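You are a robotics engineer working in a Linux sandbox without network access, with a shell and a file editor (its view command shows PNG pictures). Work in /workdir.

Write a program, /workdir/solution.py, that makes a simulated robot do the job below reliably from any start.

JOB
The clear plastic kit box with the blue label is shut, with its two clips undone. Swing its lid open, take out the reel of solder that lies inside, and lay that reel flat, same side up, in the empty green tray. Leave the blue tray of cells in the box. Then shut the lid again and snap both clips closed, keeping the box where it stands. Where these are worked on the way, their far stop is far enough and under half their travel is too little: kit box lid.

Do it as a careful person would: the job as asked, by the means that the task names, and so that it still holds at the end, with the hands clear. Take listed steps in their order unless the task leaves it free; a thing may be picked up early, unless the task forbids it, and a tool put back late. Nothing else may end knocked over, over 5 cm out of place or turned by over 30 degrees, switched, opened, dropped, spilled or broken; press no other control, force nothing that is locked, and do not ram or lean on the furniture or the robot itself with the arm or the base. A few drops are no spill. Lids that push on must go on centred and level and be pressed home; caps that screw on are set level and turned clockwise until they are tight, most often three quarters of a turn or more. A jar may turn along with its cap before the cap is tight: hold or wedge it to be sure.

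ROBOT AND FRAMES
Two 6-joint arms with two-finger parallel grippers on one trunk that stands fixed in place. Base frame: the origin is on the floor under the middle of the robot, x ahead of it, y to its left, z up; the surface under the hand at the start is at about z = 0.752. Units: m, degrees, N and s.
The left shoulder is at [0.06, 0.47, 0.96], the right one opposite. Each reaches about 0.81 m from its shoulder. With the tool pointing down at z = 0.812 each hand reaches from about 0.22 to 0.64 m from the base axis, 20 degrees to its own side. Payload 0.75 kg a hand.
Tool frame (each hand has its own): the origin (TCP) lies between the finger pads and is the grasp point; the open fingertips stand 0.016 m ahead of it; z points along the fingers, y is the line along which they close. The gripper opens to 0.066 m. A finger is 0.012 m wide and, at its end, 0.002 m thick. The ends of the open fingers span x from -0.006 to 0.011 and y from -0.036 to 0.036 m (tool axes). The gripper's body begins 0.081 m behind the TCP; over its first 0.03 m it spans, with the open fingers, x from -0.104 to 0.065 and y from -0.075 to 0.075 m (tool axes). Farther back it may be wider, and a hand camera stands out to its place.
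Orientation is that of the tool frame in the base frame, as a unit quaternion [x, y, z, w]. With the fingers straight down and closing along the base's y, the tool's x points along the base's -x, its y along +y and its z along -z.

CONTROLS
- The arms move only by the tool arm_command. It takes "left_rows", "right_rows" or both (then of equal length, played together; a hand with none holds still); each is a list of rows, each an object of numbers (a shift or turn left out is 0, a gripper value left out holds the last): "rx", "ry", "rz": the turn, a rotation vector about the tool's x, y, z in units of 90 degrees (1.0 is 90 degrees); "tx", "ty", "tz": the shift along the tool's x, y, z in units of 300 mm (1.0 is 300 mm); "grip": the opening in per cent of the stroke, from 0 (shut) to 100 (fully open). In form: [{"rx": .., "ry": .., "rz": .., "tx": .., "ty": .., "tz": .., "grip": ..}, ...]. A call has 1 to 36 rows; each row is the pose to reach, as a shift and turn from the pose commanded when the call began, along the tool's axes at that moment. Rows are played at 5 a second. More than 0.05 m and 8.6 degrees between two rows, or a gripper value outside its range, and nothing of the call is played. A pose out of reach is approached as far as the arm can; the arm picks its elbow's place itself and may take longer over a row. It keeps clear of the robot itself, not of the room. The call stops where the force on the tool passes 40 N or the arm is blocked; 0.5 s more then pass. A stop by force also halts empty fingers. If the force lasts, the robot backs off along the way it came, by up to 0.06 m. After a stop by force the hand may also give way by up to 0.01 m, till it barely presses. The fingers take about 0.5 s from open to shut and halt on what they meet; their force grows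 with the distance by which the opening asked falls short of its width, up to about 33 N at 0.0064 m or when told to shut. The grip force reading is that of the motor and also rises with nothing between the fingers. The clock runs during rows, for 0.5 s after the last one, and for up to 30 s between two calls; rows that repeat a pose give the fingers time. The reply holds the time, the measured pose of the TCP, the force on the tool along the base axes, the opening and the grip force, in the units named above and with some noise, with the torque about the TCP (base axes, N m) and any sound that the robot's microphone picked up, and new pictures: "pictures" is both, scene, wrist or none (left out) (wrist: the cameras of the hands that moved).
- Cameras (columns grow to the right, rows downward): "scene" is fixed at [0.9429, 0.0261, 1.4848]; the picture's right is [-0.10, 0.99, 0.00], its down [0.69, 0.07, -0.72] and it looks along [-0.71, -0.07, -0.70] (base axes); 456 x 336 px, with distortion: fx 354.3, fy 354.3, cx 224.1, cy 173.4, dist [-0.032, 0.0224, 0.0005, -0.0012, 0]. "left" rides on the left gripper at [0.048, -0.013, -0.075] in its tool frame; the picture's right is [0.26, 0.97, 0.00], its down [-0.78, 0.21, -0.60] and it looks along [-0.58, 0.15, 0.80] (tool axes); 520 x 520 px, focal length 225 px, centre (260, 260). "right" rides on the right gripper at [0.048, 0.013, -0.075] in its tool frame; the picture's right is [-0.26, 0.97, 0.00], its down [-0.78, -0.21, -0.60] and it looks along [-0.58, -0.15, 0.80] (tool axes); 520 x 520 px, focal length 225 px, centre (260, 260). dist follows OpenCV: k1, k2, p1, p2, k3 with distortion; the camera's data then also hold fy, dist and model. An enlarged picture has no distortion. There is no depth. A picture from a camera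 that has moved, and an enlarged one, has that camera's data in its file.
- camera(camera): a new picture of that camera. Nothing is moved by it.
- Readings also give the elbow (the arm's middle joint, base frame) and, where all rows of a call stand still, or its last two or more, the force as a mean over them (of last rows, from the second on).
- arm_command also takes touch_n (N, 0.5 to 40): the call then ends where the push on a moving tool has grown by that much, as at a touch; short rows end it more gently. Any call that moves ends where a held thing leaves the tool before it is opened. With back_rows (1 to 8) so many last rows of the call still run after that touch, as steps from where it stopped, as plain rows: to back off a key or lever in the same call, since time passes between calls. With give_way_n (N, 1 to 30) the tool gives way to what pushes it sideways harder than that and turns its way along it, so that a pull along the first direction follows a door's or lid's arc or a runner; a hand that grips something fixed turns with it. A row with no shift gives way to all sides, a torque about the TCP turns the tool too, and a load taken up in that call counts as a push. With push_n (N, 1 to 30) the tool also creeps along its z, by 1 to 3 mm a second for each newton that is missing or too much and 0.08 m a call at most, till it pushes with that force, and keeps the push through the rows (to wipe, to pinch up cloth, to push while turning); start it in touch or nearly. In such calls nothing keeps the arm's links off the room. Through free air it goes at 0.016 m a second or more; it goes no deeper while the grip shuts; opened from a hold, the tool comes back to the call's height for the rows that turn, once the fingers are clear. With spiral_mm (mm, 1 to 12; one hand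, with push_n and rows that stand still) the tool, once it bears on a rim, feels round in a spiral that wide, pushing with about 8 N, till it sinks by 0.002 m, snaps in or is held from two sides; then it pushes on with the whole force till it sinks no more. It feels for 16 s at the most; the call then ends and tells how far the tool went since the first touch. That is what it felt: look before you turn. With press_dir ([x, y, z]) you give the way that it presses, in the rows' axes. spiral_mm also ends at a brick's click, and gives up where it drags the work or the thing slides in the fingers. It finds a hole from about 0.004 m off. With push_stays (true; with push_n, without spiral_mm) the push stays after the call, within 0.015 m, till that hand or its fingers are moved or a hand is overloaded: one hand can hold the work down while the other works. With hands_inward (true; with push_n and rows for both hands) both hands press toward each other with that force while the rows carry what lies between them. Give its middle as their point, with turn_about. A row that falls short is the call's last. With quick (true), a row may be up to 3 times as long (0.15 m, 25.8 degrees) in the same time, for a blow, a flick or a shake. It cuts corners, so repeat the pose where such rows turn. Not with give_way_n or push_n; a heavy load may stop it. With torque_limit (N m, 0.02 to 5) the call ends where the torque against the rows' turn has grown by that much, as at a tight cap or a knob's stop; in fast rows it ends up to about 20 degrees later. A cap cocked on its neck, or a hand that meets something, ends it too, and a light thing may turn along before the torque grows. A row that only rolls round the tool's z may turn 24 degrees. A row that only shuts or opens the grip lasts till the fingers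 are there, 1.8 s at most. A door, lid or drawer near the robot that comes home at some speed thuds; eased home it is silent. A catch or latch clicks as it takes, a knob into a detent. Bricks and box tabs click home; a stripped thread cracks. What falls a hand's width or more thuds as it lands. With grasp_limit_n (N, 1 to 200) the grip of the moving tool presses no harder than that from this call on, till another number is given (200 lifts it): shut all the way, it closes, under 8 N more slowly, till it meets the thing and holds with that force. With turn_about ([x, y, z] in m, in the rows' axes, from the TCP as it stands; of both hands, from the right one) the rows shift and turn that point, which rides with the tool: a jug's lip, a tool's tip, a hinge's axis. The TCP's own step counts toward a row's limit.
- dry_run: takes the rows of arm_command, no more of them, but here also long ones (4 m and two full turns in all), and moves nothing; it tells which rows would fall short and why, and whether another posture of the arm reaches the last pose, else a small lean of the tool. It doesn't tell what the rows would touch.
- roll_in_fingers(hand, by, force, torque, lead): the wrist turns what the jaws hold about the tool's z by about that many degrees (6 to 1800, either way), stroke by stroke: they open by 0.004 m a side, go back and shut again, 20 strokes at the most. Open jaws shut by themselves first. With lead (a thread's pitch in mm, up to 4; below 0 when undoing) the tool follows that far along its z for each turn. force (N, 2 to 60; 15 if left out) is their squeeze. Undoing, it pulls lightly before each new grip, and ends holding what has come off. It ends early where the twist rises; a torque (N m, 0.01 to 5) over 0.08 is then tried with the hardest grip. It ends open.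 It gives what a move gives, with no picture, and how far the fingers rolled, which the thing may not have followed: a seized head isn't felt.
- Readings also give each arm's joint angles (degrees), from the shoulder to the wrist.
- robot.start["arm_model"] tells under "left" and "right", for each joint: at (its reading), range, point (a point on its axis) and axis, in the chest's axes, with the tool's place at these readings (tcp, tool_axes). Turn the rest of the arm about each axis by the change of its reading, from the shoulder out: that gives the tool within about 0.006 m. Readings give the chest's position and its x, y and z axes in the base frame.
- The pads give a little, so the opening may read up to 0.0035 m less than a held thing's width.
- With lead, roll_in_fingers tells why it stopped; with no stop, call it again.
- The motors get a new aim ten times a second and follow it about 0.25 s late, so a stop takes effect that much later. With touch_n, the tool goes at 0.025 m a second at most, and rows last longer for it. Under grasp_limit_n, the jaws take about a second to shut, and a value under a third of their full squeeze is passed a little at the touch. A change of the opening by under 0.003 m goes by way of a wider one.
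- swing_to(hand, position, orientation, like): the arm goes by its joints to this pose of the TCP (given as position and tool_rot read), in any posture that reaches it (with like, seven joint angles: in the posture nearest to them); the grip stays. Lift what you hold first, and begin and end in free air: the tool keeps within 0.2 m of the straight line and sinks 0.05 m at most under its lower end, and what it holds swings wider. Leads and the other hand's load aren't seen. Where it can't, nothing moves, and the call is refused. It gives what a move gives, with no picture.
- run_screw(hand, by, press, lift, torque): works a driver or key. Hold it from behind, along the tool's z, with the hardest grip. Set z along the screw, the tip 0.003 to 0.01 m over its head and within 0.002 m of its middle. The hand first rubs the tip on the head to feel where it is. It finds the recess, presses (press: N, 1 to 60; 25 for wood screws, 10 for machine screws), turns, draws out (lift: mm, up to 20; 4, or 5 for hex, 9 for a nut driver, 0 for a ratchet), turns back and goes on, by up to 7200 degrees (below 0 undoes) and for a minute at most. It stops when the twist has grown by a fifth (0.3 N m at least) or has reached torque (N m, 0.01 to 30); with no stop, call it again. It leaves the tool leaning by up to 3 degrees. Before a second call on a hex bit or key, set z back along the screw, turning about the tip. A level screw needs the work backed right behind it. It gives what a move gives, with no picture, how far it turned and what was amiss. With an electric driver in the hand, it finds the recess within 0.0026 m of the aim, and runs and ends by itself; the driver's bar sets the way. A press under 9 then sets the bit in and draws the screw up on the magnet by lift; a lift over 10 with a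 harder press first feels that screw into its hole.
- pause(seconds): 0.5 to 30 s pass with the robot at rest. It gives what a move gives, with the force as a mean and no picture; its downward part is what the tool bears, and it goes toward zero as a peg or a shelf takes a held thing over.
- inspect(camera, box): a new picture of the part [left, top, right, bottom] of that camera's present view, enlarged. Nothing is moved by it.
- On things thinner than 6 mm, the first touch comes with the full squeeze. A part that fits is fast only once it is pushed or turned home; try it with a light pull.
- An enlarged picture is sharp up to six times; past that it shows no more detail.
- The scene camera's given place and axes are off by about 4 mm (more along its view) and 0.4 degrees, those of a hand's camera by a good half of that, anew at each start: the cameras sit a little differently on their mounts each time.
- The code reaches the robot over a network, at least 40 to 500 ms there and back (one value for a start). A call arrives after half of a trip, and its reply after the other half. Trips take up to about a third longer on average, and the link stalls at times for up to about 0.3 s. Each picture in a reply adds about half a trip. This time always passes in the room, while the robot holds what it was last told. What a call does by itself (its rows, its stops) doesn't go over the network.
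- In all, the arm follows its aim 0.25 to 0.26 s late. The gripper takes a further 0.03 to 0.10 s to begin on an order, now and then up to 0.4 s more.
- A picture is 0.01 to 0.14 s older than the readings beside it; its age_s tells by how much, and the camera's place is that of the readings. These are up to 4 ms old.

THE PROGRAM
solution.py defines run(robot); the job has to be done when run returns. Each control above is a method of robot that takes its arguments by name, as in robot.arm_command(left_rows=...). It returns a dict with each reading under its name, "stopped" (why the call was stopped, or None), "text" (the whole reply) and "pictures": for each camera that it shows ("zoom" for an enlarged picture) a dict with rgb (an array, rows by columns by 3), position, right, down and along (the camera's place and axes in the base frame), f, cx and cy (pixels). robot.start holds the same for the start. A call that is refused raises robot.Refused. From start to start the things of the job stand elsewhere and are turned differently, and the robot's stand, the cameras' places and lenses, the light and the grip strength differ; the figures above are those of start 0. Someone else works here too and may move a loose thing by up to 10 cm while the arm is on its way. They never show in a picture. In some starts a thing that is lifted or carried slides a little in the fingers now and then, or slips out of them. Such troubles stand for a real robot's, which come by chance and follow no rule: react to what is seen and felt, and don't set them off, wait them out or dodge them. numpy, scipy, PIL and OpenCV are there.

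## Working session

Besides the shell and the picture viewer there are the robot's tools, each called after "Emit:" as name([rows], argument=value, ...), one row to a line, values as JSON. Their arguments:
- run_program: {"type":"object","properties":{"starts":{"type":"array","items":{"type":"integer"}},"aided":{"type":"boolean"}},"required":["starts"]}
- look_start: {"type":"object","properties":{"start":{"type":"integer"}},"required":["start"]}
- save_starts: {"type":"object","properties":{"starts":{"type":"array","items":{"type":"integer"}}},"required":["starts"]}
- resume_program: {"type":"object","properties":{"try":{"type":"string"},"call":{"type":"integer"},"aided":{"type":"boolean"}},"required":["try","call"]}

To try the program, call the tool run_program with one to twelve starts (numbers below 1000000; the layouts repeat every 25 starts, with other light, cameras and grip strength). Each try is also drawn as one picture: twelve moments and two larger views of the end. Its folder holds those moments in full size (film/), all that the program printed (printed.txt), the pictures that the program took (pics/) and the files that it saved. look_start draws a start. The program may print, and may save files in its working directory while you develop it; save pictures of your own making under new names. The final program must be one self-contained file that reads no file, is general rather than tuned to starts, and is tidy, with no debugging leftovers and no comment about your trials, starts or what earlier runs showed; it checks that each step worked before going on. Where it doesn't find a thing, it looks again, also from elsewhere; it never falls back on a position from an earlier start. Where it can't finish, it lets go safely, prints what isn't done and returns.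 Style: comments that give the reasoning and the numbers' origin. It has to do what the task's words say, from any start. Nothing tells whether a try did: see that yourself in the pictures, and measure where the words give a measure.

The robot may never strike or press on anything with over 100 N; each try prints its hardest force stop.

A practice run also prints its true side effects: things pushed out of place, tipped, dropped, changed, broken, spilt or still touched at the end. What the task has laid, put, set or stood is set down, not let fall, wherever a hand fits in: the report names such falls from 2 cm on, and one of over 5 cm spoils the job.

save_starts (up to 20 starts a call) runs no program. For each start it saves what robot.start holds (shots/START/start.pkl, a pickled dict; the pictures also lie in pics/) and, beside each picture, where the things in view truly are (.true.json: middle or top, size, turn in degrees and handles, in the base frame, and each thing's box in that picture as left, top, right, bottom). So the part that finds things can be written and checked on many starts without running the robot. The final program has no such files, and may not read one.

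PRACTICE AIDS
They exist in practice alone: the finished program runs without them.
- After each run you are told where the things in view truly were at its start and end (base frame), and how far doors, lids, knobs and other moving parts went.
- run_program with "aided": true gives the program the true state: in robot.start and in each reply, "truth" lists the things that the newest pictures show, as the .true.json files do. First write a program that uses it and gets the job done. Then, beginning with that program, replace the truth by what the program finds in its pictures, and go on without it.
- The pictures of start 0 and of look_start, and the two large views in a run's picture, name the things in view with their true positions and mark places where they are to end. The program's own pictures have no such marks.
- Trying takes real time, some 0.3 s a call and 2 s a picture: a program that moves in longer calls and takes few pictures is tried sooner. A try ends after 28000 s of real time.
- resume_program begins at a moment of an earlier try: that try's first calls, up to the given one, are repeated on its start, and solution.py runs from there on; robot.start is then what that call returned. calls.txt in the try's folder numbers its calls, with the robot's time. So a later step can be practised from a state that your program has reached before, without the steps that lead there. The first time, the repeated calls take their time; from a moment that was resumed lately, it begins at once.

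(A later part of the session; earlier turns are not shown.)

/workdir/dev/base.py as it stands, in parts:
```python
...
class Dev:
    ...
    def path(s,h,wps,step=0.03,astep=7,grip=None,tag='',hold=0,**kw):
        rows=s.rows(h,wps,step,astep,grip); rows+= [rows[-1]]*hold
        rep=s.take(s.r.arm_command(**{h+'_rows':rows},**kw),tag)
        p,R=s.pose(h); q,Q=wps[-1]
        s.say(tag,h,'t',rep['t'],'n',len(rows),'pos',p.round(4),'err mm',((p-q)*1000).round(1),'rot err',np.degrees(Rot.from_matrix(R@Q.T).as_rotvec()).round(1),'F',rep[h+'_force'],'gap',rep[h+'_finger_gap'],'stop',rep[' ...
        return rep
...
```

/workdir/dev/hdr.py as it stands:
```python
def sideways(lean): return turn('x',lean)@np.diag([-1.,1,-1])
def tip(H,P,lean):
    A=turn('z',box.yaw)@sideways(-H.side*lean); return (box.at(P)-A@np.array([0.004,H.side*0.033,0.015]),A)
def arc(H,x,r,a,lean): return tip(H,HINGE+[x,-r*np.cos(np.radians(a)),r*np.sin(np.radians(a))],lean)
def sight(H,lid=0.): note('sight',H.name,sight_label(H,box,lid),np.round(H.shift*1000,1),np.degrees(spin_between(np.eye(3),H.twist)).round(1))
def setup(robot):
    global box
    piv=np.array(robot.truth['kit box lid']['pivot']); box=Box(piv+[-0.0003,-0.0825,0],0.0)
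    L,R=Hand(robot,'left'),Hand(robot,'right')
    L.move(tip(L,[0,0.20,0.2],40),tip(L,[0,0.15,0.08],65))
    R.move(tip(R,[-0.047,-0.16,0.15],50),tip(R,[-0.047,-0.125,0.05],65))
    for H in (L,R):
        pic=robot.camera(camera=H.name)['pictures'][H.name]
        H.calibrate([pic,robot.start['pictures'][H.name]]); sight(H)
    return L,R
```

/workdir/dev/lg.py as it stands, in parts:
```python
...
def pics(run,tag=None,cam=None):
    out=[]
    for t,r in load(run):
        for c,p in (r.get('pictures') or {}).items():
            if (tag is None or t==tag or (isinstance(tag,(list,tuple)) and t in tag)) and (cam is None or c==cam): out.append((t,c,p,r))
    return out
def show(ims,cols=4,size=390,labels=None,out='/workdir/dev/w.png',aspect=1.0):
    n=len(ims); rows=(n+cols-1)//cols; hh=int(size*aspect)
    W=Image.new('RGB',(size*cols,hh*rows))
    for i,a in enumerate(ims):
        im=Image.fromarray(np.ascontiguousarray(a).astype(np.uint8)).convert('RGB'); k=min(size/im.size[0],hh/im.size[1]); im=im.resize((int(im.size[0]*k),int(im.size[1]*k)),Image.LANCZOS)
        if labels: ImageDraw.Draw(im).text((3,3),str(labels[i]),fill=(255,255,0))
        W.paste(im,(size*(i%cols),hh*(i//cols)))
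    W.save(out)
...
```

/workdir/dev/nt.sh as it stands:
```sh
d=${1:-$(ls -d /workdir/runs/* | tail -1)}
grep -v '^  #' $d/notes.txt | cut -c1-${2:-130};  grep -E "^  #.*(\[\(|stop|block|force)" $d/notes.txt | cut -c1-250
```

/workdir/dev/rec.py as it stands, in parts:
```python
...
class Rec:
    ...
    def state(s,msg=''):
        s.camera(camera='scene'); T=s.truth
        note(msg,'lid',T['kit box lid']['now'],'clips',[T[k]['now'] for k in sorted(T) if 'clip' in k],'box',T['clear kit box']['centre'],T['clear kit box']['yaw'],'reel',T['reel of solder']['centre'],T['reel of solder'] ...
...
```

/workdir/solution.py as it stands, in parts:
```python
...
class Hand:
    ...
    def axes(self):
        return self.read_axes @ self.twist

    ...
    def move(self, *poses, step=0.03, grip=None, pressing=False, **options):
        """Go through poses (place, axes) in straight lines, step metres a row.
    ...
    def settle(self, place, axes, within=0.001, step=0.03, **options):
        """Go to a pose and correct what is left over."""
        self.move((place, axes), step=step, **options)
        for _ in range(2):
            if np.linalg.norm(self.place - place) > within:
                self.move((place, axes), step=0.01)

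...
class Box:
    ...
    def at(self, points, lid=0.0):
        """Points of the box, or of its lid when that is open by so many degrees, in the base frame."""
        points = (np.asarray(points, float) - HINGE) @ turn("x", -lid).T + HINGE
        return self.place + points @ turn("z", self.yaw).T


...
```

Emit:
run_program(starts=[0,1], aided=true)

```text
start 0: the program ran to its end; ended at 165 s after 142 calls; force stops 0; side effects: none; picture: runs/011_start0/film.png
truly, at the start (base frame, m): kit box lid middle [0.324, 0.008, 0.791], turned to -0.0 degrees (shut 0.0, open 186.0); reel of solder middle [0.36, 0.0, 0.766], turned -90.0 degrees; parts tray top [0.532, -0.007, 0.754], turned -178.0 degrees; right kit box clip middle [0.372, -0.083, 0.787], turned to 80.0 degrees (shut 0.0, open 80.0); sealed controller board pack middle [0.486, -0.259, 0.76], turned 0.0 degrees; ultrasonic sensor middle [0.496, -0.309, 0.759], turned -103.0 degrees; sealed character display pack middle [0.429, -0.364, 0.761], turned 0.0 degrees; sealed diode pack middle [0.503, -0.349, 0.758], turned 0.0 degrees; fresh alkaline cell middle [0.275, 0.042, 0.761], turned 0.0 degrees; fresh alkaline cell middle [0.275, 0.025, 0.761], turned 0.0 degrees; fresh alkaline cell middle [0.275, 0.008, 0.761], turned 0.0 degrees; motion sensor middle [0.569, -0.257, 0.764], turned -34.0 degrees; single-digit display middle [0.557, -0.323, 0.758], turned -2.0 degrees; clear kit box middle [0.325, 0.009, 0.769], turned 0.0 degrees; motor driver board middle [0.556, -0.296, 0.758], turned -6.0 degrees; propeller middle [0.538, -0.357, 0.757], turned 0.0 degrees
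truly, at the end (base frame, m): kit box lid middle [0.326, 0.018, 0.791], turned to -0.0 degrees (shut 0.0, open 186.0); reel of solder middle [0.534, -0.01, 0.767], turned -56.0 degrees; parts tray top [0.532, -0.008, 0.754], turned -179.0 degrees; right kit box clip middle [0.37, -0.075, 0.787], turned to 79.9 degrees (shut 0.0, open 80.0); left kit box clip middle [0.276, -0.071, 0.784], turned to 69.3 degrees (shut 0.0, open 80.0); clear kit box middle [0.327, 0.018, 0.769], turned -2.0 degrees; fresh alkaline cell middle [0.277, 0.037, 0.761], turned -2.0 degrees; fresh alkaline cell middle [0.278, 0.054, 0.761], turned -2.0 degrees; fresh alkaline cell middle [0.276, 0.02, 0.761], turned -2.0 degrees; fresh alkaline cell middle [0.276, 0.003, 0.761], turned -2.0 degrees; tray of fresh cells middle [0.276, 0.012, 0.76], turned -2.0 degrees; fresh alkaline cell middle [0.275, -0.014, 0.761], turned -2.0 degrees; fresh alkaline cell middle [0.275, -0.031, 0.761], turned -2.0 degrees; yellow wire reel middle [0.33, 0.15, 0.763], turned -90.0 degrees; parts tray middle [0.532, -0.008, 0.764], turned -179.0 degrees; sealed controller board pack middle [0.486, -0.259, 0.76], turned 0.0 degrees
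truly, parts that move: kit box lid turns from 0 (shut) to 186 (open) degrees: -0 at the start, -0 to 181.5 on the way, -0 at the end; right kit box clip turns from 0 (shut) to 80 (open) degrees: 80 at the start, 79.9 to 80 on the way, 79.9 at the end; left kit box clip turns from 0 (shut) to 80 (open) degrees: 80 at the start, 49.5 to 80 on the way, 69.3 at the end; ctrl key slides from 0 (shut) to 4 (open) mm: -0 at the start, -0 to -0 on the way, -0 at the end; fn key slides from 0 (shut) to 4 (open) mm: -0 at the start, -0 to -0 on the way, -0 at the end; alt key slides from 0 (shut) to 4 (open) mm: -0 at the start, -0 to -0 on the way, -0 at the end; shift key slides from 0 (shut) to 4 (open) mm: -0 at the start, -0 to -0 on the way, -0 at the end; z key slides from 0 (shut) to 4 (open) mm: -0 at the start, -0 to -0 on the way, -0 at the end

start 1: the program ran to its end; ended at 207 s after 140 calls; force stops 0; side effects: none; picture: runs/011_start1/film.png
truly, at the start (base frame, m): kit box lid middle [0.374, 0.158, 0.791], turned to -0.0 degrees (shut 0.0, open 186.0); reel of solder middle [0.41, 0.15, 0.766], turned -90.0 degrees; parts tray top [0.682, 0.203, 0.754], turned 87.0 degrees; left kit box clip middle [0.328, 0.067, 0.786], turned to 80.0 degrees (shut 0.0, open 80.0); fresh alkaline cell middle [0.325, 0.107, 0.761], turned 0.0 degrees; fresh alkaline cell middle [0.325, 0.124, 0.761], turned 0.0 degrees; sealed controller board pack middle [0.536, -0.11, 0.76], turned 0.0 degrees; sealed character display pack middle [0.479, -0.215, 0.761], turned 0.0 degrees; fresh alkaline cell middle [0.325, 0.141, 0.761], turned 0.0 degrees; tray of fresh cells middle [0.325, 0.15, 0.76], turned 0.0 degrees; clear kit box middle [0.375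, 0.158, 0.769], turned 0.0 degrees; ultrasonic sensor middle [0.546, -0.159, 0.759], turned -103.0 degrees; fresh alkaline cell middle [0.325, 0.158, 0.761], turned 0.0 degrees; sealed diode pack middle [0.553, -0.199, 0.758], turned 0.0 degrees; fresh alkaline cell middle [0.325, 0.175, 0.761], turned 0.0 degrees; fresh alkaline cell middle [0.325, 0.192, 0.761], turned 0.0 degrees
truly, at the end (base frame, m): kit box lid middle [0.375, 0.159, 0.791], turned to -0.0 degrees (shut 0.0, open 186.0); reel of solder middle [0.686, 0.202, 0.767], turned -93.0 degrees; parts tray top [0.682, 0.203, 0.754], turned 87.0 degrees; right kit box clip middle [0.422, 0.075, 0.781], turned to -0.0 degrees (shut 0.0, open 80.0); left kit box clip middle [0.328, 0.069, 0.783], turned to 55.7 degrees (shut 0.0, open 80.0); clear kit box middle [0.375, 0.159, 0.769], turned 0.0 degrees; fresh alkaline cell middle [0.325, 0.176, 0.761], turned 0.0 degrees; fresh alkaline cell middle [0.325, 0.159, 0.761], turned 0.0 degrees; fresh alkaline cell middle [0.325, 0.142, 0.761], turned 0.0 degrees; tray of fresh cells middle [0.325, 0.151, 0.76], turned 0.0 degrees; fresh alkaline cell middle [0.325, 0.125, 0.761], turned 0.0 degrees; fresh alkaline cell middle [0.325, 0.108, 0.761], turned 0.0 degrees; yellow wire reel middle [0.38, 0.3, 0.763], turned -90.0 degrees; sealed controller board pack middle [0.536, -0.11, 0.76], turned 0.0 degrees; sealed button pack middle [0.652, 0.046, 0.755], turned 0.0 degrees; ultrasonic sensor middle [0.546, -0.159, 0.759], turned -103.0 degrees
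truly, parts that move: kit box lid turns from 0 (shut) to 186 (open) degrees: -0 at the start, -0 to 181.5 on the way, -0 at the end; left kit box clip turns from 0 (shut) to 80 (open) degrees: 80 at the start, 11 to 80 on the way, 55.7 at the end; right kit box clip turns from 0 (shut) to 80 (open) degrees: 80 at the start, -0 to 80 on the way, -0 at the end; ctrl key slides from 0 (shut) to 4 (open) mm: -0 at the start, -0 to -0 on the way, -0 at the end; shift key slides from 0 (shut) to 4 (open) mm: -0 at the start, -0 to -0 on the way, -0 at the end; fn key slides from 0 (shut) to 4 (open) mm: -0 at the start, -0 to -0 on the way, -0 at the end; caps key slides from 0 (shut) to 4 (open) mm: -0 at the start, -0 to -0 on the way, -0 at the end; tab key slides from 0 (shut) to 4 (open) mm: -0 at the start, -0 to -0 on the way, -0 at the end
```

```bash
cd /workdir; for d in $(ls -d runs/* | tail -2); do echo $d; sh dev/nt.sh $d; done
```

```text
runs/011_start0
sight left True [-7.  -8.4 -9.4] [-2.   1.7  2.7]
sight right True [3.2 5.8 0. ] [-0.6  1.2 -2.1]
right 0.6612 25.0
sight right False [3.2 5.8 0. ] [-0.6  1.2 -2.1]
sight right False [3.2 5.8 0. ] [-0.6  1.2 -2.1]
sight right True [2.9 6.1 1.5] [-0.7  1.  -2.1]
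100 lid 101.4 clips [80.0, 80.0] box [0.325, 0.009, 0.769] 0.0 reel [0.36, 0.0, 0.766] 1
L out lid 181.5 clips [80.0, 80.0] box [0.325, 0.008, 0.769] 0.0 reel [0.36, 0.0, 0.766] 1
grip lid 181.5 clips [80.0, 80.0] box [0.325, 0.008, 0.769] 0.0 reel [0.367, -0.003, 0.766] 1
lift lid 181.5 clips [80.0, 80.0] box [0.325, 0.008, 0.769] 0.0 reel [0.364, -0.012, 0.817] 2
over lid 181.5 clips [80.0, 80.0] box [0.325, 0.008, 0.769] 0.0 reel [0.51, -0.032, 0.864] 1
down lid 181.5 clips [80.0, 80.0] box [0.325, 0.008, 0.769] 0.0 reel [0.534, -0.009, 0.767] 0
left lid 181.5 clips [80.0, 80.0] box [0.325, 0.008, 0.769] 0.0 reel [0.534, -0.01, 0.767] 0
74 lid 68.2 clips [80.0, 80.0] box [0.325, 0.008, 0.769] 0.0 reel [0.534, -0.01, 0.767] 0
shut lid -0.0 clips [80.0, 80.0] box [0.325, 0.008, 0.769] 0.0 reel [0.534, -0.01, 0.767] 0
sight right True [3.4 5.9 1.7] [-0.8  1.1 -2.1]
sight right True [ 2.6  5.6 -0.7] [-0.4  1.4 -2.3]
sight left True [-3.2 -6.9 -7.3] [-1.7  0.2  3.6]
[-0.093, -0.008] lid -0.0 clips [80.0, 80.0] box [0.325, 0.008, 0.769] 0.0 reel [0.534, -0.01, 0.767] 0
[-0.092, -0.012] lid -0.0 clips [74.3, 80.0] box [0.325, 0.008, 0.769] 0.0 reel [0.534, -0.01, 0.767] 0
[-0.088, -0.013] lid -0.0 clips [53.5, 80.0] box [0.325, 0.008, 0.769] 0.0 reel [0.534, -0.01, 0.767] 0
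[-0.085, -0.013] lid 0.0 clips [49.5, 80.0] box [0.324, 0.009, 0.769] -1.0 reel [0.534, -0.01, 0.767] 0
[-0.082, -0.013] lid -0.0 clips [68.1, 79.9] box [0.327, 0.018, 0.769] -2.0 reel [0.534, -0.01, 0.767] 0
off lid -0.0 clips [69.3, 79.9] box [0.327, 0.019, 0.769] -2.0 reel [0.534, -0.01, 0.767] 0
[-0.093, -0.008] lid -0.0 clips [69.3, 79.9] box [0.327, 0.019, 0.769] -2.0 reel [0.534, -0.01, 0.767] 0
[-0.092, -0.012] lid -0.0 clips [69.3, 79.9] box [0.327, 0.019, 0.769] -2.0 reel [0.534, -0.01, 0.767] 0
[-0.088, -0.013] lid -0.0 clips [69.3, 79.9] box [0.327, 0.018, 0.769] -2.0 reel [0.534, -0.01, 0.767] 0
[-0.085, -0.013] lid -0.0 clips [69.3, 79.9] box [0.327, 0.018, 0.769] -2.0 reel [0.534, -0.01, 0.767] 0
[-0.082, -0.013] lid -0.0 clips [69.3, 79.9] box [0.327, 0.018, 0.769] -2.0 reel [0.534, -0.01, 0.767] 0
off lid -0.0 clips [69.3, 79.9] box [0.327, 0.018, 0.769] -2.0 reel [0.534, -0.01, 0.767] 0
end lid -0.0 clips [69.3, 79.9] box [0.327, 0.018, 0.769] -2.0 reel [0.534, -0.01, 0.767] 0
sight right False [ 2.6  5.6 -0.7] [-0.4  1.4 -2.3]
  #97 move r t 123.6 n 19 [0.2791, -0.1055, 0.811] F [6.0, 7.9, -11.3] gap 0.0659 q [134 125  55 -75]  [('heard', 'thud')]
runs/011_start1
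sight left True [ -5.3  -5.3 -11.3] [-2.6  0.9 -0.7]
sight right True [ 3.9  1.8 -3.9] [ 0.7 -0.5 -0. ]
left 0.6768 28.9576
sight left False [ -5.3  -5.3 -11.3] [-2.6  0.9 -0.7]
sight left False [ -5.3  -5.3 -11.3] [-2.6  0.9 -0.7]
sight right True [ 3.3  1.5 -2.5] [ 0.9 -0.2 -0.1]
100 lid 105.5 clips [80.0, 80.0] box [0.375, 0.158, 0.769] 0.0 reel [0.41, 0.15, 0.766] 1
L out lid 181.5 clips [80.0, 80.0] box [0.375, 0.158, 0.769] 0.0 reel [0.41, 0.15, 0.766] 1
grip lid 181.5 clips [80.0, 80.0] box [0.375, 0.158, 0.769] 0.0 reel [0.406, 0.143, 0.766] 1
lift lid 181.5 clips [80.0, 80.0] box [0.375, 0.158, 0.769] 0.0 reel [0.411, 0.143, 0.826] 2
over lid 181.5 clips [80.0, 80.0] box [0.375, 0.158, 0.769] 0.0 reel [0.658, 0.215, 0.87] 3
down lid 181.5 clips [80.0, 80.0] box [0.375, 0.158, 0.769] 0.0 reel [0.686, 0.203, 0.768] 3
left lid 181.5 clips [80.0, 80.0] box [0.375, 0.158, 0.769] 0.0 reel [0.686, 0.202, 0.767] 0
74 lid 69.8 clips [80.0, 80.0] box [0.375, 0.158, 0.769] 0.0 reel [0.686, 0.202, 0.767] 0
shut lid -0.0 clips [80.0, 80.0] box [0.375, 0.158, 0.769] 0.0 reel [0.686, 0.202, 0.767] 0
sight right False [ 3.3  1.5 -2.5] [ 0.9 -0.2 -0.1]
sight right True [ 4.5  1.9 -1.6] [ 0.3 -0.5 -0.1]
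sight left True [-2.1 -2.7 -9. ] [-2.2 -0.  -0.1]
[-0.093, -0.008] lid -0.0 clips [59.4, 80.0] box [0.375, 0.158, 0.769] 0.0 reel [0.686, 0.202, 0.767] 0
[-0.092, -0.012] lid -0.0 clips [53.6, 80.0] box [0.375, 0.158, 0.769] 0.0 reel [0.686, 0.202, 0.767] 0
[-0.088, -0.013] lid -0.0 clips [36.6, 80.0] box [0.375, 0.158, 0.769] 0.0 reel [0.686, 0.202, 0.767] 0
[-0.085, -0.013] lid -0.0 clips [20.2, 79.9] box [0.375, 0.158, 0.769] 0.0 reel [0.686, 0.202, 0.767] 0
[-0.082, -0.013] lid 0.1 clips [11.0, 79.9] box [0.375, 0.159, 0.769] 0.0 reel [0.686, 0.202, 0.767] 0
off lid -0.0 clips [55.8, 79.9] box [0.375, 0.159, 0.769] 0.0 reel [0.686, 0.202, 0.767] 0
[-0.093, -0.008] lid -0.0 clips [55.8, 59.3] box [0.375, 0.159, 0.769] 0.0 reel [0.686, 0.202, 0.767] 0
[-0.092, -0.012] lid -0.0 clips [55.8, 45.7] box [0.375, 0.159, 0.769] 0.0 reel [0.686, 0.202, 0.767] 0
[-0.088, -0.013] lid -0.0 clips [55.8, 32.4] box [0.375, 0.159, 0.769] 0.0 reel [0.686, 0.202, 0.767] 0
[-0.085, -0.013] lid -0.0 clips [55.8, 23.2] box [0.375, 0.159, 0.769] 0.0 reel [0.686, 0.202, 0.767] 0
[-0.082, -0.013] lid 0.0 clips [55.7, -0.0] box [0.375, 0.159, 0.769] 0.0 reel [0.686, 0.202, 0.767] 0
off lid -0.0 clips [55.7, -0.0] box [0.375, 0.159, 0.769] 0.0 reel [0.686, 0.202, 0.767] 0
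end lid -0.0 clips [55.7, -0.0] box [0.375, 0.159, 0.769] 0.0 reel [0.686, 0.202, 0.767] 0
sight right False [ 4.5  1.9 -1.6] [ 0.3 -0.5 -0.1]
  #97 move r t 153.7 n 19 [0.329, 0.0481, 0.8109] F [8.0, 11.8, -11.6] gap 0.066 q [ 99 119  41 -55]  [('heard', 'thud')]
  #133 clip r t 198.6 n 4 [0.4224, 0.0826, 0.8103] F [-7.8, -11.7, 0.2] gap 0.066 q [64 61 37  4]  [('heard', 'click')]
```

```bash
cd /workdir; python - <<'E'
import sys; sys.path.insert(0,'dev')
from lg import *
ims=[];lab=[]
for run in('011_start0','011_start1'):
    for t,c,p,r in pics(run,'clip','right'):
        ims.append(p['rgb'][60:400,100:440]); lab.append((run,r['_call'][0]))
show(ims,4,400,lab)
E
grep -E "^  #(10[89]|11[0-9]|12[0-4])" runs/011_start0/notes.txt | cut -c1-150; echo;  grep -E "^  #(10[89]|11[0-9]|12[0-4])" runs/011_start1/notes.txt | cut -c1-150
```

```text
  #108 move l t 135.3 n 8 [0.3313, 0.0223, 0.809] F [-7.4, 9.8, 11.3] gap 0.0 q [108  92  28 -29]  
  #109 clip r t 136.3 n 2 [0.2787, -0.0812, 0.8342] F [-6.6, -9.0, 5.7] gap 0.0659 q [128 107  31 -48]  
  #110 clip r t 137.3 n 2 [0.28, -0.0795, 0.8378] F [-0.4, 1.8, -8.3] gap 0.0659 q [128 108  31 -47]  
  #111 clip r t 138.3 n 2 [0.2805, -0.0812, 0.8355] F [-5.7, -6.4, 4.2] gap 0.0659 q [127 107  31 -47]  
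  #112 clip r t 140.3 n 7 [0.2776, -0.0825, 0.8176] F [3.0, 2.2, 6.2] gap 0.0659 q [128 111  32 -53]  
  #114 clip r t 141.7 n 3 [0.2783, -0.0799, 0.8159] F [-6.1, -9.4, 6.6] gap 0.066 q [127 111  32 -53]  
  #116 clip r t 143.0 n 3 [0.2797, -0.0771, 0.8125] F [-5.8, -11.7, 5.5] gap 0.066 q [127 113  32 -54]  
  #118 clip r t 144.4 n 3 [0.278, -0.0741, 0.812] F [-1.4, -6.8, -13.1] gap 0.066 q [126 112  31 -52]  
  #120 clip r t 145.9 n 3 [0.2781, -0.0678, 0.8151] F [-8.4, -9.9, 4.0] gap 0.066 q [126 114  32 -53]  
  #122 clip r t 148.0 n 7 [0.279, -0.0913, 0.8448] F [7.8, 7.9, -8.8] gap 0.0659 q [129 105  32 -47]  
  #124 clip r t 150.0 n 5 [0.3726, -0.0801, 0.8352] F [-11.6, -6.7, 4.4] gap 0.0659 q [111  86  36 -32]  

  #108 move l t 168.8 n 7 [0.3813, 0.1659, 0.8102] F [-4.9, 3.2, 11.9] gap 0.0 q [120  84  42 -45]  
  #109 clip r t 170.1 n 2 [0.3278, 0.0729, 0.8406] F [-8.0, -12.3, 5.5] gap 0.066 q [89 76 28 -9]  
  #110 clip r t 171.5 n 2 [0.3278, 0.0736, 0.8372] F [-5.3, -10.4, 6.6] gap 0.066 q [88 77 28 -9]  
  #111 clip r t 173.7 n 7 [0.3257, 0.0723, 0.8184] F [1.8, 0.9, 5.5] gap 0.066 q [ 89  80  27 -12]  
  #113 clip r t 175.4 n 2 [0.3257, 0.0744, 0.8166] F [-7.6, -13.1, 6.6] gap 0.066 q [ 88  80  26 -13]  
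  #115 clip r t 177.4 n 3 [0.3269, 0.077, 0.8136] F [-9.5, -15.4, 4.6] gap 0.066 q [ 87  80  26 -12]  
  #117 clip r t 179.3 n 3 [0.3269, 0.0798, 0.811] F [-8.8, -16.7, 4.1] gap 0.066 q [ 87  79  26 -12]  
  #119 clip r t 181.5 n 4 [0.327, 0.0818, 0.8101] F [-9.5, -17.0, 1.9] gap 0.066 q [ 86  78  26 -11]  
  #121 clip r t 184.2 n 7 [0.3267, 0.0645, 0.8446] F [8.8, 13.0, -8.5] gap 0.066 q [ 91  78  28 -10]  
  #123 clip r t 186.8 n 5 [0.4209, 0.0747, 0.8408] F [-13.9, -13.5, 5.3] gap 0.066 q [69 62 37  4]  
  #124 clip r t 188.2 n 2 [0.4219, 0.0737, 0.8369] F [-12.5, -11.8, 4.7] gap 0.066 q [67 60 38  5]  
```

View /workdir/dev/w.png

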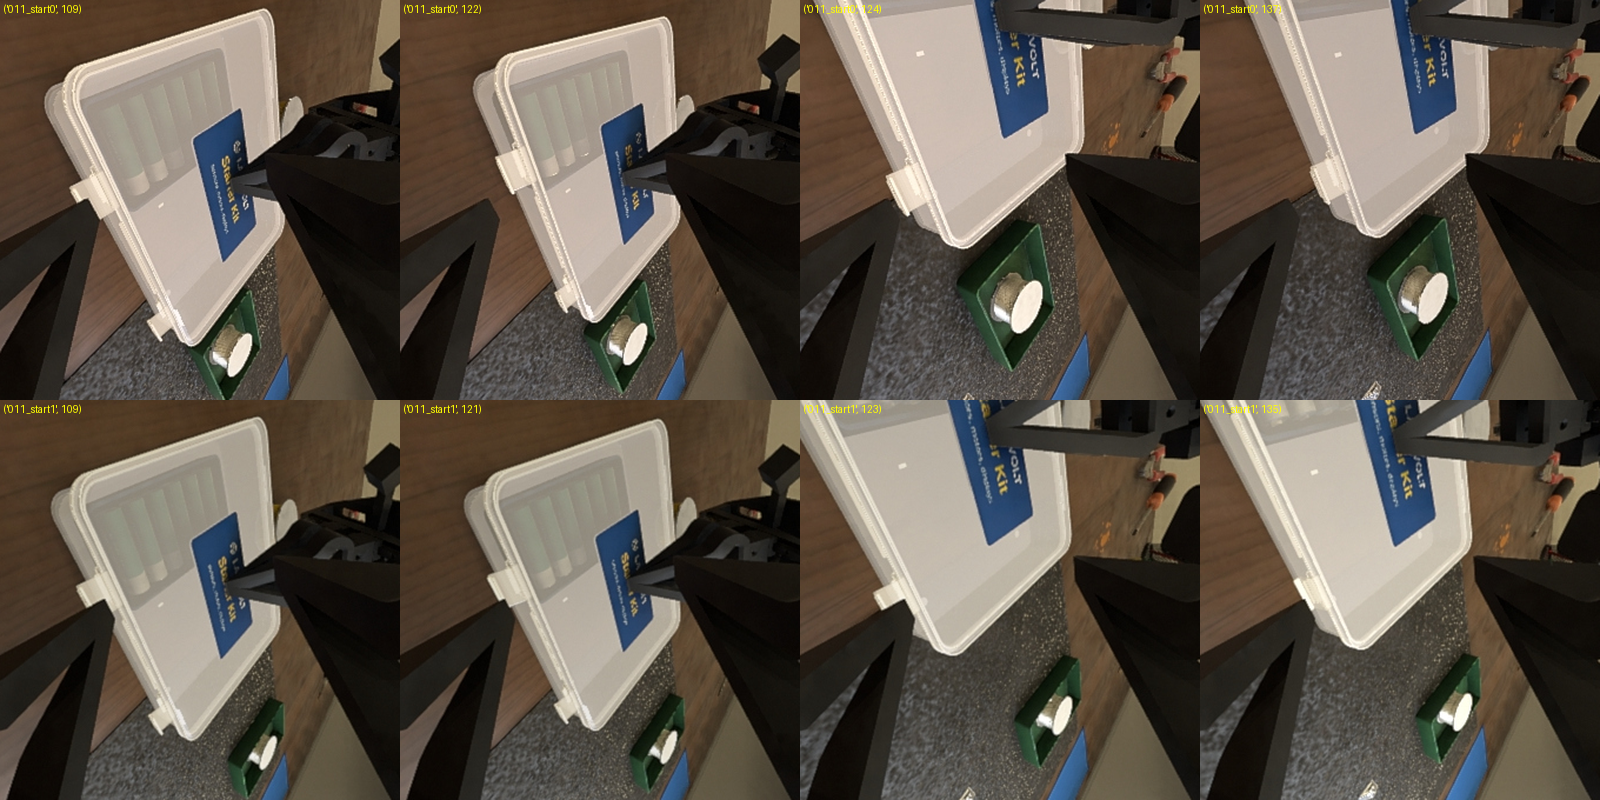

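```bash
cd /workdir; cat > dev/e10.py <<'E'
def run(robot):
    L,R=setup(robot)
    A=sideways(-45); B=sideways(24)
    def lt(P): return (box.at(P)-A[:,2]*0.015,A)
    def rt(P): return (box.at(P)-B@[0.004,0.002,0.015],B)
    L.move(lt([0,0.08,0.06]),grip=0); sight(L)
    for x in(-0.047,0.047):
        robot.tag='clip'
        L.move(lt([x*1.35,0,0.02])); L.move(lt([x*1.35,0,-0.016]),step=0.006,pressing=True)
        R.move(rt([x,-0.095,0.03]),grip=0); sight(R)
        R.settle(*rt([x,-0.090,0.008]),pictures='wrist')
        y=-0.090 if x<0 else -0.094
        for P in([-0.09,-0.006],[(y-0.09)/2,-0.012],[y,-0.018],[y,-0.024],[-0.088,-0.024],[-0.085,-0.024],[-0.082,-0.024],[-0.079,-0.024],[-0.076,-0.024]):
            rep=R.move(rt([x]+P),step=0.003,pressing=True,pictures='wrist'); robot.state('%s %s %s'%(P,((R.place+R.axes@[0.004,0.002,0.015]-box.place)*1000).round(1),rep['right_force']))
            if rep.get('heard'): break
        R.move(rt([x,-0.105,-0.02]),rt([x,-0.105,0.02]),step=0.01,pictures='wrist'); robot.state('off')
        L.move(lt([x*1.35,0,0.02]),step=0.01)
    robot.state('end'); sight(R)
E
cat src/[1-4]*.py dev/hdr.py dev/e10.py dev/rec.py > solution.py
```

```text
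(no output)
```

Emit:
run_program(starts=[0,1], aided=true)

```text
start 0: the program ran to its end; ended at 56 s after 56 calls; force stops 0; side effects: none; picture: runs/012_start0/film.png
truly, at the start (base frame, m): kit box lid middle [0.324, 0.008, 0.791], turned to -0.0 degrees (shut 0.0, open 186.0); reel of solder middle [0.36, 0.0, 0.766], turned -90.0 degrees; parts tray top [0.532, -0.007, 0.754], turned -178.0 degrees; right kit box clip middle [0.372, -0.083, 0.787], turned to 80.0 degrees (shut 0.0, open 80.0); sealed controller board pack middle [0.486, -0.259, 0.76], turned 0.0 degrees; ultrasonic sensor middle [0.496, -0.309, 0.759], turned -103.0 degrees; sealed character display pack middle [0.429, -0.364, 0.761], turned 0.0 degrees; sealed diode pack middle [0.503, -0.349, 0.758], turned 0.0 degrees; fresh alkaline cell middle [0.275, 0.042, 0.761], turned 0.0 degrees; fresh alkaline cell middle [0.275, 0.025, 0.761], turned 0.0 degrees; fresh alkaline cell middle [0.275, 0.008, 0.761], turned 0.0 degrees; motion sensor middle [0.569, -0.257, 0.764], turned -34.0 degrees; single-digit display middle [0.557, -0.323, 0.758], turned -2.0 degrees; clear kit box middle [0.325, 0.009, 0.769], turned 0.0 degrees; motor driver board middle [0.556, -0.296, 0.758], turned -6.0 degrees; propeller middle [0.538, -0.357, 0.757], turned 0.0 degrees
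truly, at the end (base frame, m): kit box lid middle [0.326, 0.007, 0.791], turned to -0.0 degrees (shut 0.0, open 186.0); reel of solder middle [0.361, -0.002, 0.766], turned -90.0 degrees; parts tray top [0.532, -0.007, 0.754], turned -178.0 degrees; right kit box clip middle [0.373, -0.077, 0.781], turned to 0.1 degrees (shut 0.0, open 80.0); left kit box clip middle [0.279, -0.077, 0.779], turned to 0.0 degrees (shut 0.0, open 80.0); clear kit box middle [0.326, 0.007, 0.769], turned 0.0 degrees; fresh alkaline cell middle [0.276, 0.024, 0.761], turned 0.0 degrees; fresh alkaline cell middle [0.276, 0.007, 0.761], turned 0.0 degrees; fresh alkaline cell middle [0.276, 0.041, 0.761], turned 0.0 degrees; fresh alkaline cell middle [0.276, -0.01, 0.761], turned 0.0 degrees; tray of fresh cells middle [0.276, -0.002, 0.76], turned 0.0 degrees; fresh alkaline cell middle [0.276, -0.044, 0.761], turned 0.0 degrees; fresh alkaline cell middle [0.276, -0.027, 0.761], turned 0.0 degrees; yellow wire reel middle [0.33, 0.15, 0.763], turned -90.0 degrees; parts tray middle [0.532, -0.007, 0.764], turned -178.0 degrees; sealed controller board pack middle [0.486, -0.259, 0.76], turned 0.0 degrees
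truly, parts that move: kit box lid turns from 0 (shut) to 186 (open) degrees: -0 at the start, -0 to -0 on the way, -0 at the end; right kit box clip turns from 0 (shut) to 80 (open) degrees: 80 at the start, 0.1 to 80 on the way, 0.1 at the end; left kit box clip turns from 0 (shut) to 80 (open) degrees: 80 at the start, 0 to 80 on the way, 0 at the end

start 1: the program ran to its end; ended at 72 s after 52 calls; force stops 0; side effects: none; picture: runs/012_start1/film.png
truly, at the start (base frame, m): kit box lid middle [0.374, 0.158, 0.791], turned to -0.0 degrees (shut 0.0, open 186.0); reel of solder middle [0.41, 0.15, 0.766], turned -90.0 degrees; parts tray top [0.682, 0.203, 0.754], turned 87.0 degrees; left kit box clip middle [0.328, 0.067, 0.786], turned to 80.0 degrees (shut 0.0, open 80.0); fresh alkaline cell middle [0.325, 0.107, 0.761], turned 0.0 degrees; fresh alkaline cell middle [0.325, 0.124, 0.761], turned 0.0 degrees; sealed controller board pack middle [0.536, -0.11, 0.76], turned 0.0 degrees; sealed character display pack middle [0.479, -0.215, 0.761], turned 0.0 degrees; fresh alkaline cell middle [0.325, 0.141, 0.761], turned 0.0 degrees; tray of fresh cells middle [0.325, 0.15, 0.76], turned 0.0 degrees; clear kit box middle [0.375, 0.158, 0.769], turned 0.0 degrees; ultrasonic sensor middle [0.546, -0.159, 0.759], turned -103.0 degrees; fresh alkaline cell middle [0.325, 0.158, 0.761], turned 0.0 degrees; sealed diode pack middle [0.553, -0.199, 0.758], turned 0.0 degrees; fresh alkaline cell middle [0.325, 0.175, 0.761], turned 0.0 degrees; fresh alkaline cell middle [0.325, 0.192, 0.761], turned 0.0 degrees
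truly, at the end (base frame, m): kit box lid middle [0.378, 0.156, 0.791], turned to -0.0 degrees (shut 0.0, open 186.0); reel of solder middle [0.413, 0.148, 0.766], turned -90.0 degrees; parts tray top [0.682, 0.203, 0.754], turned 87.0 degrees; right kit box clip middle [0.425, 0.072, 0.781], turned to -0.0 degrees (shut 0.0, open 80.0); left kit box clip middle [0.331, 0.072, 0.779], turned to -0.0 degrees (shut 0.0, open 80.0); clear kit box middle [0.378, 0.157, 0.769], turned 0.0 degrees; fresh alkaline cell middle [0.328, 0.173, 0.761], turned 0.0 degrees; fresh alkaline cell middle [0.328, 0.156, 0.761], turned 0.0 degrees; fresh alkaline cell middle [0.328, 0.19, 0.761], turned 0.0 degrees; fresh alkaline cell middle [0.328, 0.139, 0.761], turned 0.0 degrees; tray of fresh cells middle [0.328, 0.148, 0.76], turned 0.0 degrees; fresh alkaline cell middle [0.328, 0.122, 0.761], turned 0.0 degrees; fresh alkaline cell middle [0.328, 0.105, 0.761], turned 0.0 degrees; yellow wire reel middle [0.38, 0.3, 0.763], turned -90.0 degrees; sealed controller board pack middle [0.536, -0.11, 0.76], turned 0.0 degrees; ultrasonic sensor middle [0.546, -0.159, 0.759], turned -103.0 degrees
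truly, parts that move: kit box lid turns from 0 (shut) to 186 (open) degrees: -0 at the start, -0 to -0 on the way, -0 at the end; left kit box clip turns from 0 (shut) to 80 (open) degrees: 80 at the start, 0 to 80 on the way, -0 at the end; right kit box clip turns from 0 (shut) to 80 (open) degrees: 80 at the start, -0 to 80 on the way, -0 at the end
```

```bash
cd /workdir; for d in $(ls -d runs/* | tail -2); do echo $d; sh dev/nt.sh $d 200 | sed 's/ reel.*//'; done
```

```text
runs/012_start0
sight left True [-7.1 -8.5 -9.5] [-2.   1.7  2.8]
sight right True [ 3.2  5.6 -0.1] [-0.6  1.3 -2. ]
sight left True [-4.4 -7.  -7.3] [-1.6  0.4  3.6]
sight right True [ 2.7  1.4 -3.6] [ 1.   1.3 -2.6]
[-0.09, -0.006] [-47.8 -92.4  -8.7] [0.1, 2.1, 6.2] lid -0.0 clips [57.0, 80.0] box [0.325, 0.008, 0.769] 0.0
[-0.09, -0.012] [-46.6 -90.4 -12.9] [-3.9, -8.8, 5.3] lid -0.0 clips [31.4, 80.0] box [0.325, 0.008, 0.769] 0.0
[-0.09, -0.018] [-48.2 -91.9 -20. ] [1.7, 3.0, 5.9] lid -0.0 clips [27.6, 80.0] box [0.325, 0.008, 0.769] 0.0
[-0.09, -0.024] [-48.6 -92.9 -26.9] [0.7, 0.1, 5.5] lid -0.0 clips [27.6, 80.0] box [0.325, 0.008, 0.769] 0.0
[-0.088, -0.024] [-47.1 -89.5 -26.4] [-4.5, -8.7, 3.6] lid -0.0 clips [20.6, 80.0] box [0.325, 0.008, 0.769] 0.0
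[-0.085, -0.024] [-48.5 -86.1 -24.4] [-4.4, -6.4, 4.3] lid -0.0 clips [0.1, 80.0] box [0.325, 0.008, 0.769] 0.0
off lid -0.0 clips [0.1, 80.0] box [0.325, 0.007, 0.769] 0.0
sight right False [ 2.7  1.4 -3.6] [ 1.   1.3 -2.6]
[-0.09, -0.006] [ 46.7 -89.3  -7.9] [1.7, -0.6, 6.1] lid -0.0 clips [0.0, 62.4] box [0.325, 0.007, 0.769] 0.0
[-0.092, -0.012] [ 47.6 -88.9 -10.8] [2.2, 3.0, 6.1] lid -0.0 clips [0.0, 29.1] box [0.325, 0.007, 0.769] 0.0
[-0.094, -0.018] [ 46.7 -93.4 -19.5] [2.9, 4.2, 5.8] lid -0.0 clips [0.0, 16.7] box [0.326, 0.007, 0.769] 0.0
[-0.094, -0.024] [ 48.2 -91.9 -23.5] [-11.4, -9.4, 3.8] lid -0.0 clips [0.0, 16.7] box [0.326, 0.007, 0.769] 0.0
[-0.088, -0.024] [ 48.4 -87.4 -24.6] [-9.8, -10.8, 4.5] lid -0.0 clips [0.0, 0.2] box [0.326, 0.007, 0.769] 0.0
off lid -0.0 clips [0.0, 0.1] box [0.326, 0.007, 0.769] 0.0
end lid -0.0 clips [0.0, 0.1] box [0.326, 0.007, 0.769] 0.0
sight right False [ 2.7  1.4 -3.6] [ 1.   1.3 -2.6]
  #30 clip r t 31.6 n 3 [0.2775, -0.0868, 0.7846] F [-4.4, -6.4, 4.3] gap 0.0 q [116  38  21  23]  [('heard', 'click')]
  #49 clip r t 50.9 n 3 [0.3743, -0.0883, 0.7844] F [-9.8, -10.8, 4.5] gap 0.0 q [101  34  31  20]  [('heard', 'click')]
runs/012_start1
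sight left True [ -5.2  -5.3 -11.4] [-2.6  0.9 -0.8]
sight right True [ 4.2  1.5 -3.7] [ 0.8 -0.4  0. ]
sight left True [-3.  -2.7 -8.6] [-2.2  0.   0.1]
sight right False [ 4.2  1.5 -3.7] [ 0.8 -0.4  0. ]
[-0.09, -0.006] [-48.  -90.7  -7.4] [1.9, 1.8, 4.8] lid -0.0 clips [80.0, 80.0] box [0.375, 0.158, 0.769] 0.0
[-0.09, -0.012] [-46.6 -89.3 -11.1] [-10.5, -16.4, 4.3] lid -0.0 clips [56.6, 80.0] box [0.375, 0.158, 0.769] 0.0
[-0.09, -0.018] [-46.3 -90.2 -16.1] [1.7, 4.1, 7.3] lid -0.0 clips [17.4, 80.0] box [0.375, 0.157, 0.769] 0.0
[-0.09, -0.024] [-46.2 -90.2 -24.2] [-9.5, -16.4, 5.4] lid -0.0 clips [0.1, 80.0] box [0.375, 0.157, 0.769] 0.0
off lid -0.0 clips [0.0, 80.0] box [0.376, 0.157, 0.769] 0.0
sight right False [ 4.2  1.5 -3.7] [ 0.8 -0.4  0. ]
[-0.09, -0.006] [ 46.6 -91.5  -5.7] [-10.2, -10.1, 4.4] lid -0.0 clips [0.0, 79.9] box [0.377, 0.157, 0.769] 0.0
[-0.092, -0.012] [ 47.  -90.8  -9.1] [-4.3, -4.0, 3.3] lid -0.0 clips [0.0, 79.9] box [0.377, 0.157, 0.769] 0.0
[-0.094, -0.018] [ 46.1 -93.5 -17.1] [5.4, 6.8, 2.9] lid -0.0 clips [0.0, 79.9] box [0.377, 0.157, 0.769] 0.0
[-0.094, -0.024] [ 50.1 -93.2 -17.4] [-15.9, -20.8, 4.9] lid -0.0 clips [0.0, 19.6] box [0.377, 0.157, 0.769] 0.0
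[-0.088, -0.024] [ 49.6 -87.4 -17.7] [-17.3, -22.9, 3.0] lid -0.0 clips [-0.0, 19.6] box [0.378, 0.157, 0.769] 0.0
off lid -0.0 clips [-0.0, -0.0] box [0.378, 0.157, 0.769] 0.0
end lid -0.0 clips [-0.0, -0.0] box [0.378, 0.157, 0.769] 0.0
sight right False [ 4.2  1.5 -3.7] [ 0.8 -0.4  0. ]
  #24 clip r t 34.3 n 4 [0.3283, 0.0589, 0.7849] F [-9.5, -16.4, 5.4] gap 0.0 q [72 20 40 46]  [('heard', 'click')]
  #45 clip r t 63.7 n 4 [0.424, 0.0616, 0.7913] F [-17.3, -22.9, 3.0] gap 0.0 q [47 19 55 42]  [('heard', 'click')]
```

```bash
cd /workdir; python - <<'E'
import sys; sys.path.insert(0,'dev')
from lg import *
ims=[];lab=[]
for run in('012_start0','012_start1'):
    for t,c,p,r in pics(run,None,'zoom')[3:]:
        ims.append(p['rgb']); lab.append((run,r['_call'][0]))
for run in('011_start0','011_start1'):
    Z=[x for x in pics(run,None,'zoom') if 'sight' in x[0]]
    for t,c,p,r in Z[2:4]+Z[5:6]:
        ims.append(p['rgb']); lab.append((run,r['_call'][0]))
show(ims,6,290,lab)
E
```

```text
(no output)
```

View /workdir/dev/w.png

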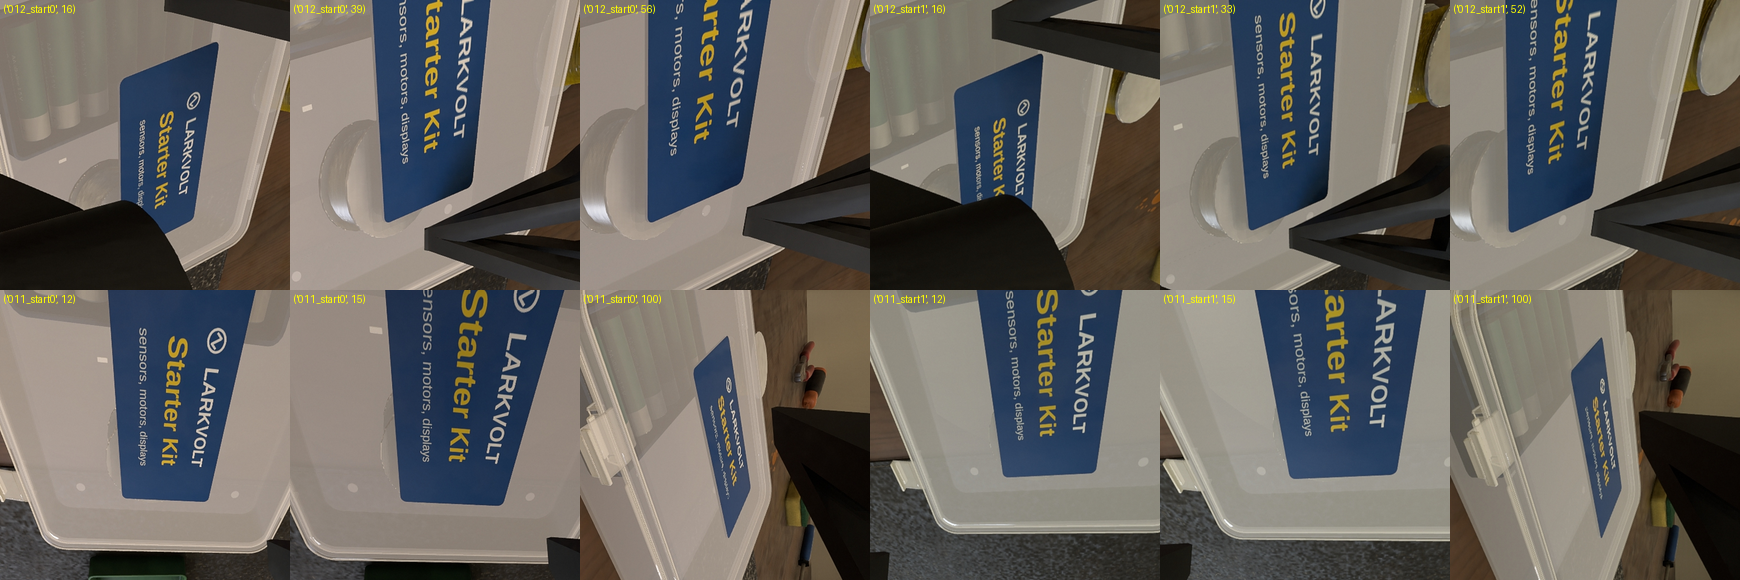

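```bash
cd /workdir; python - <<'E'
import sys; sys.path.insert(0,'dev')
from lg import *
ims=[];lab=[]
for run in('011_start1',):
    for t,c,p,r in pics(run,['lid105','lid180','reel','grip','tray']):
        if c!='scene': ims.append(p['rgb']); lab.append((t,c,r['_call'][0]))
show(ims,6,310,lab)
E
```

```text
(no output)
```

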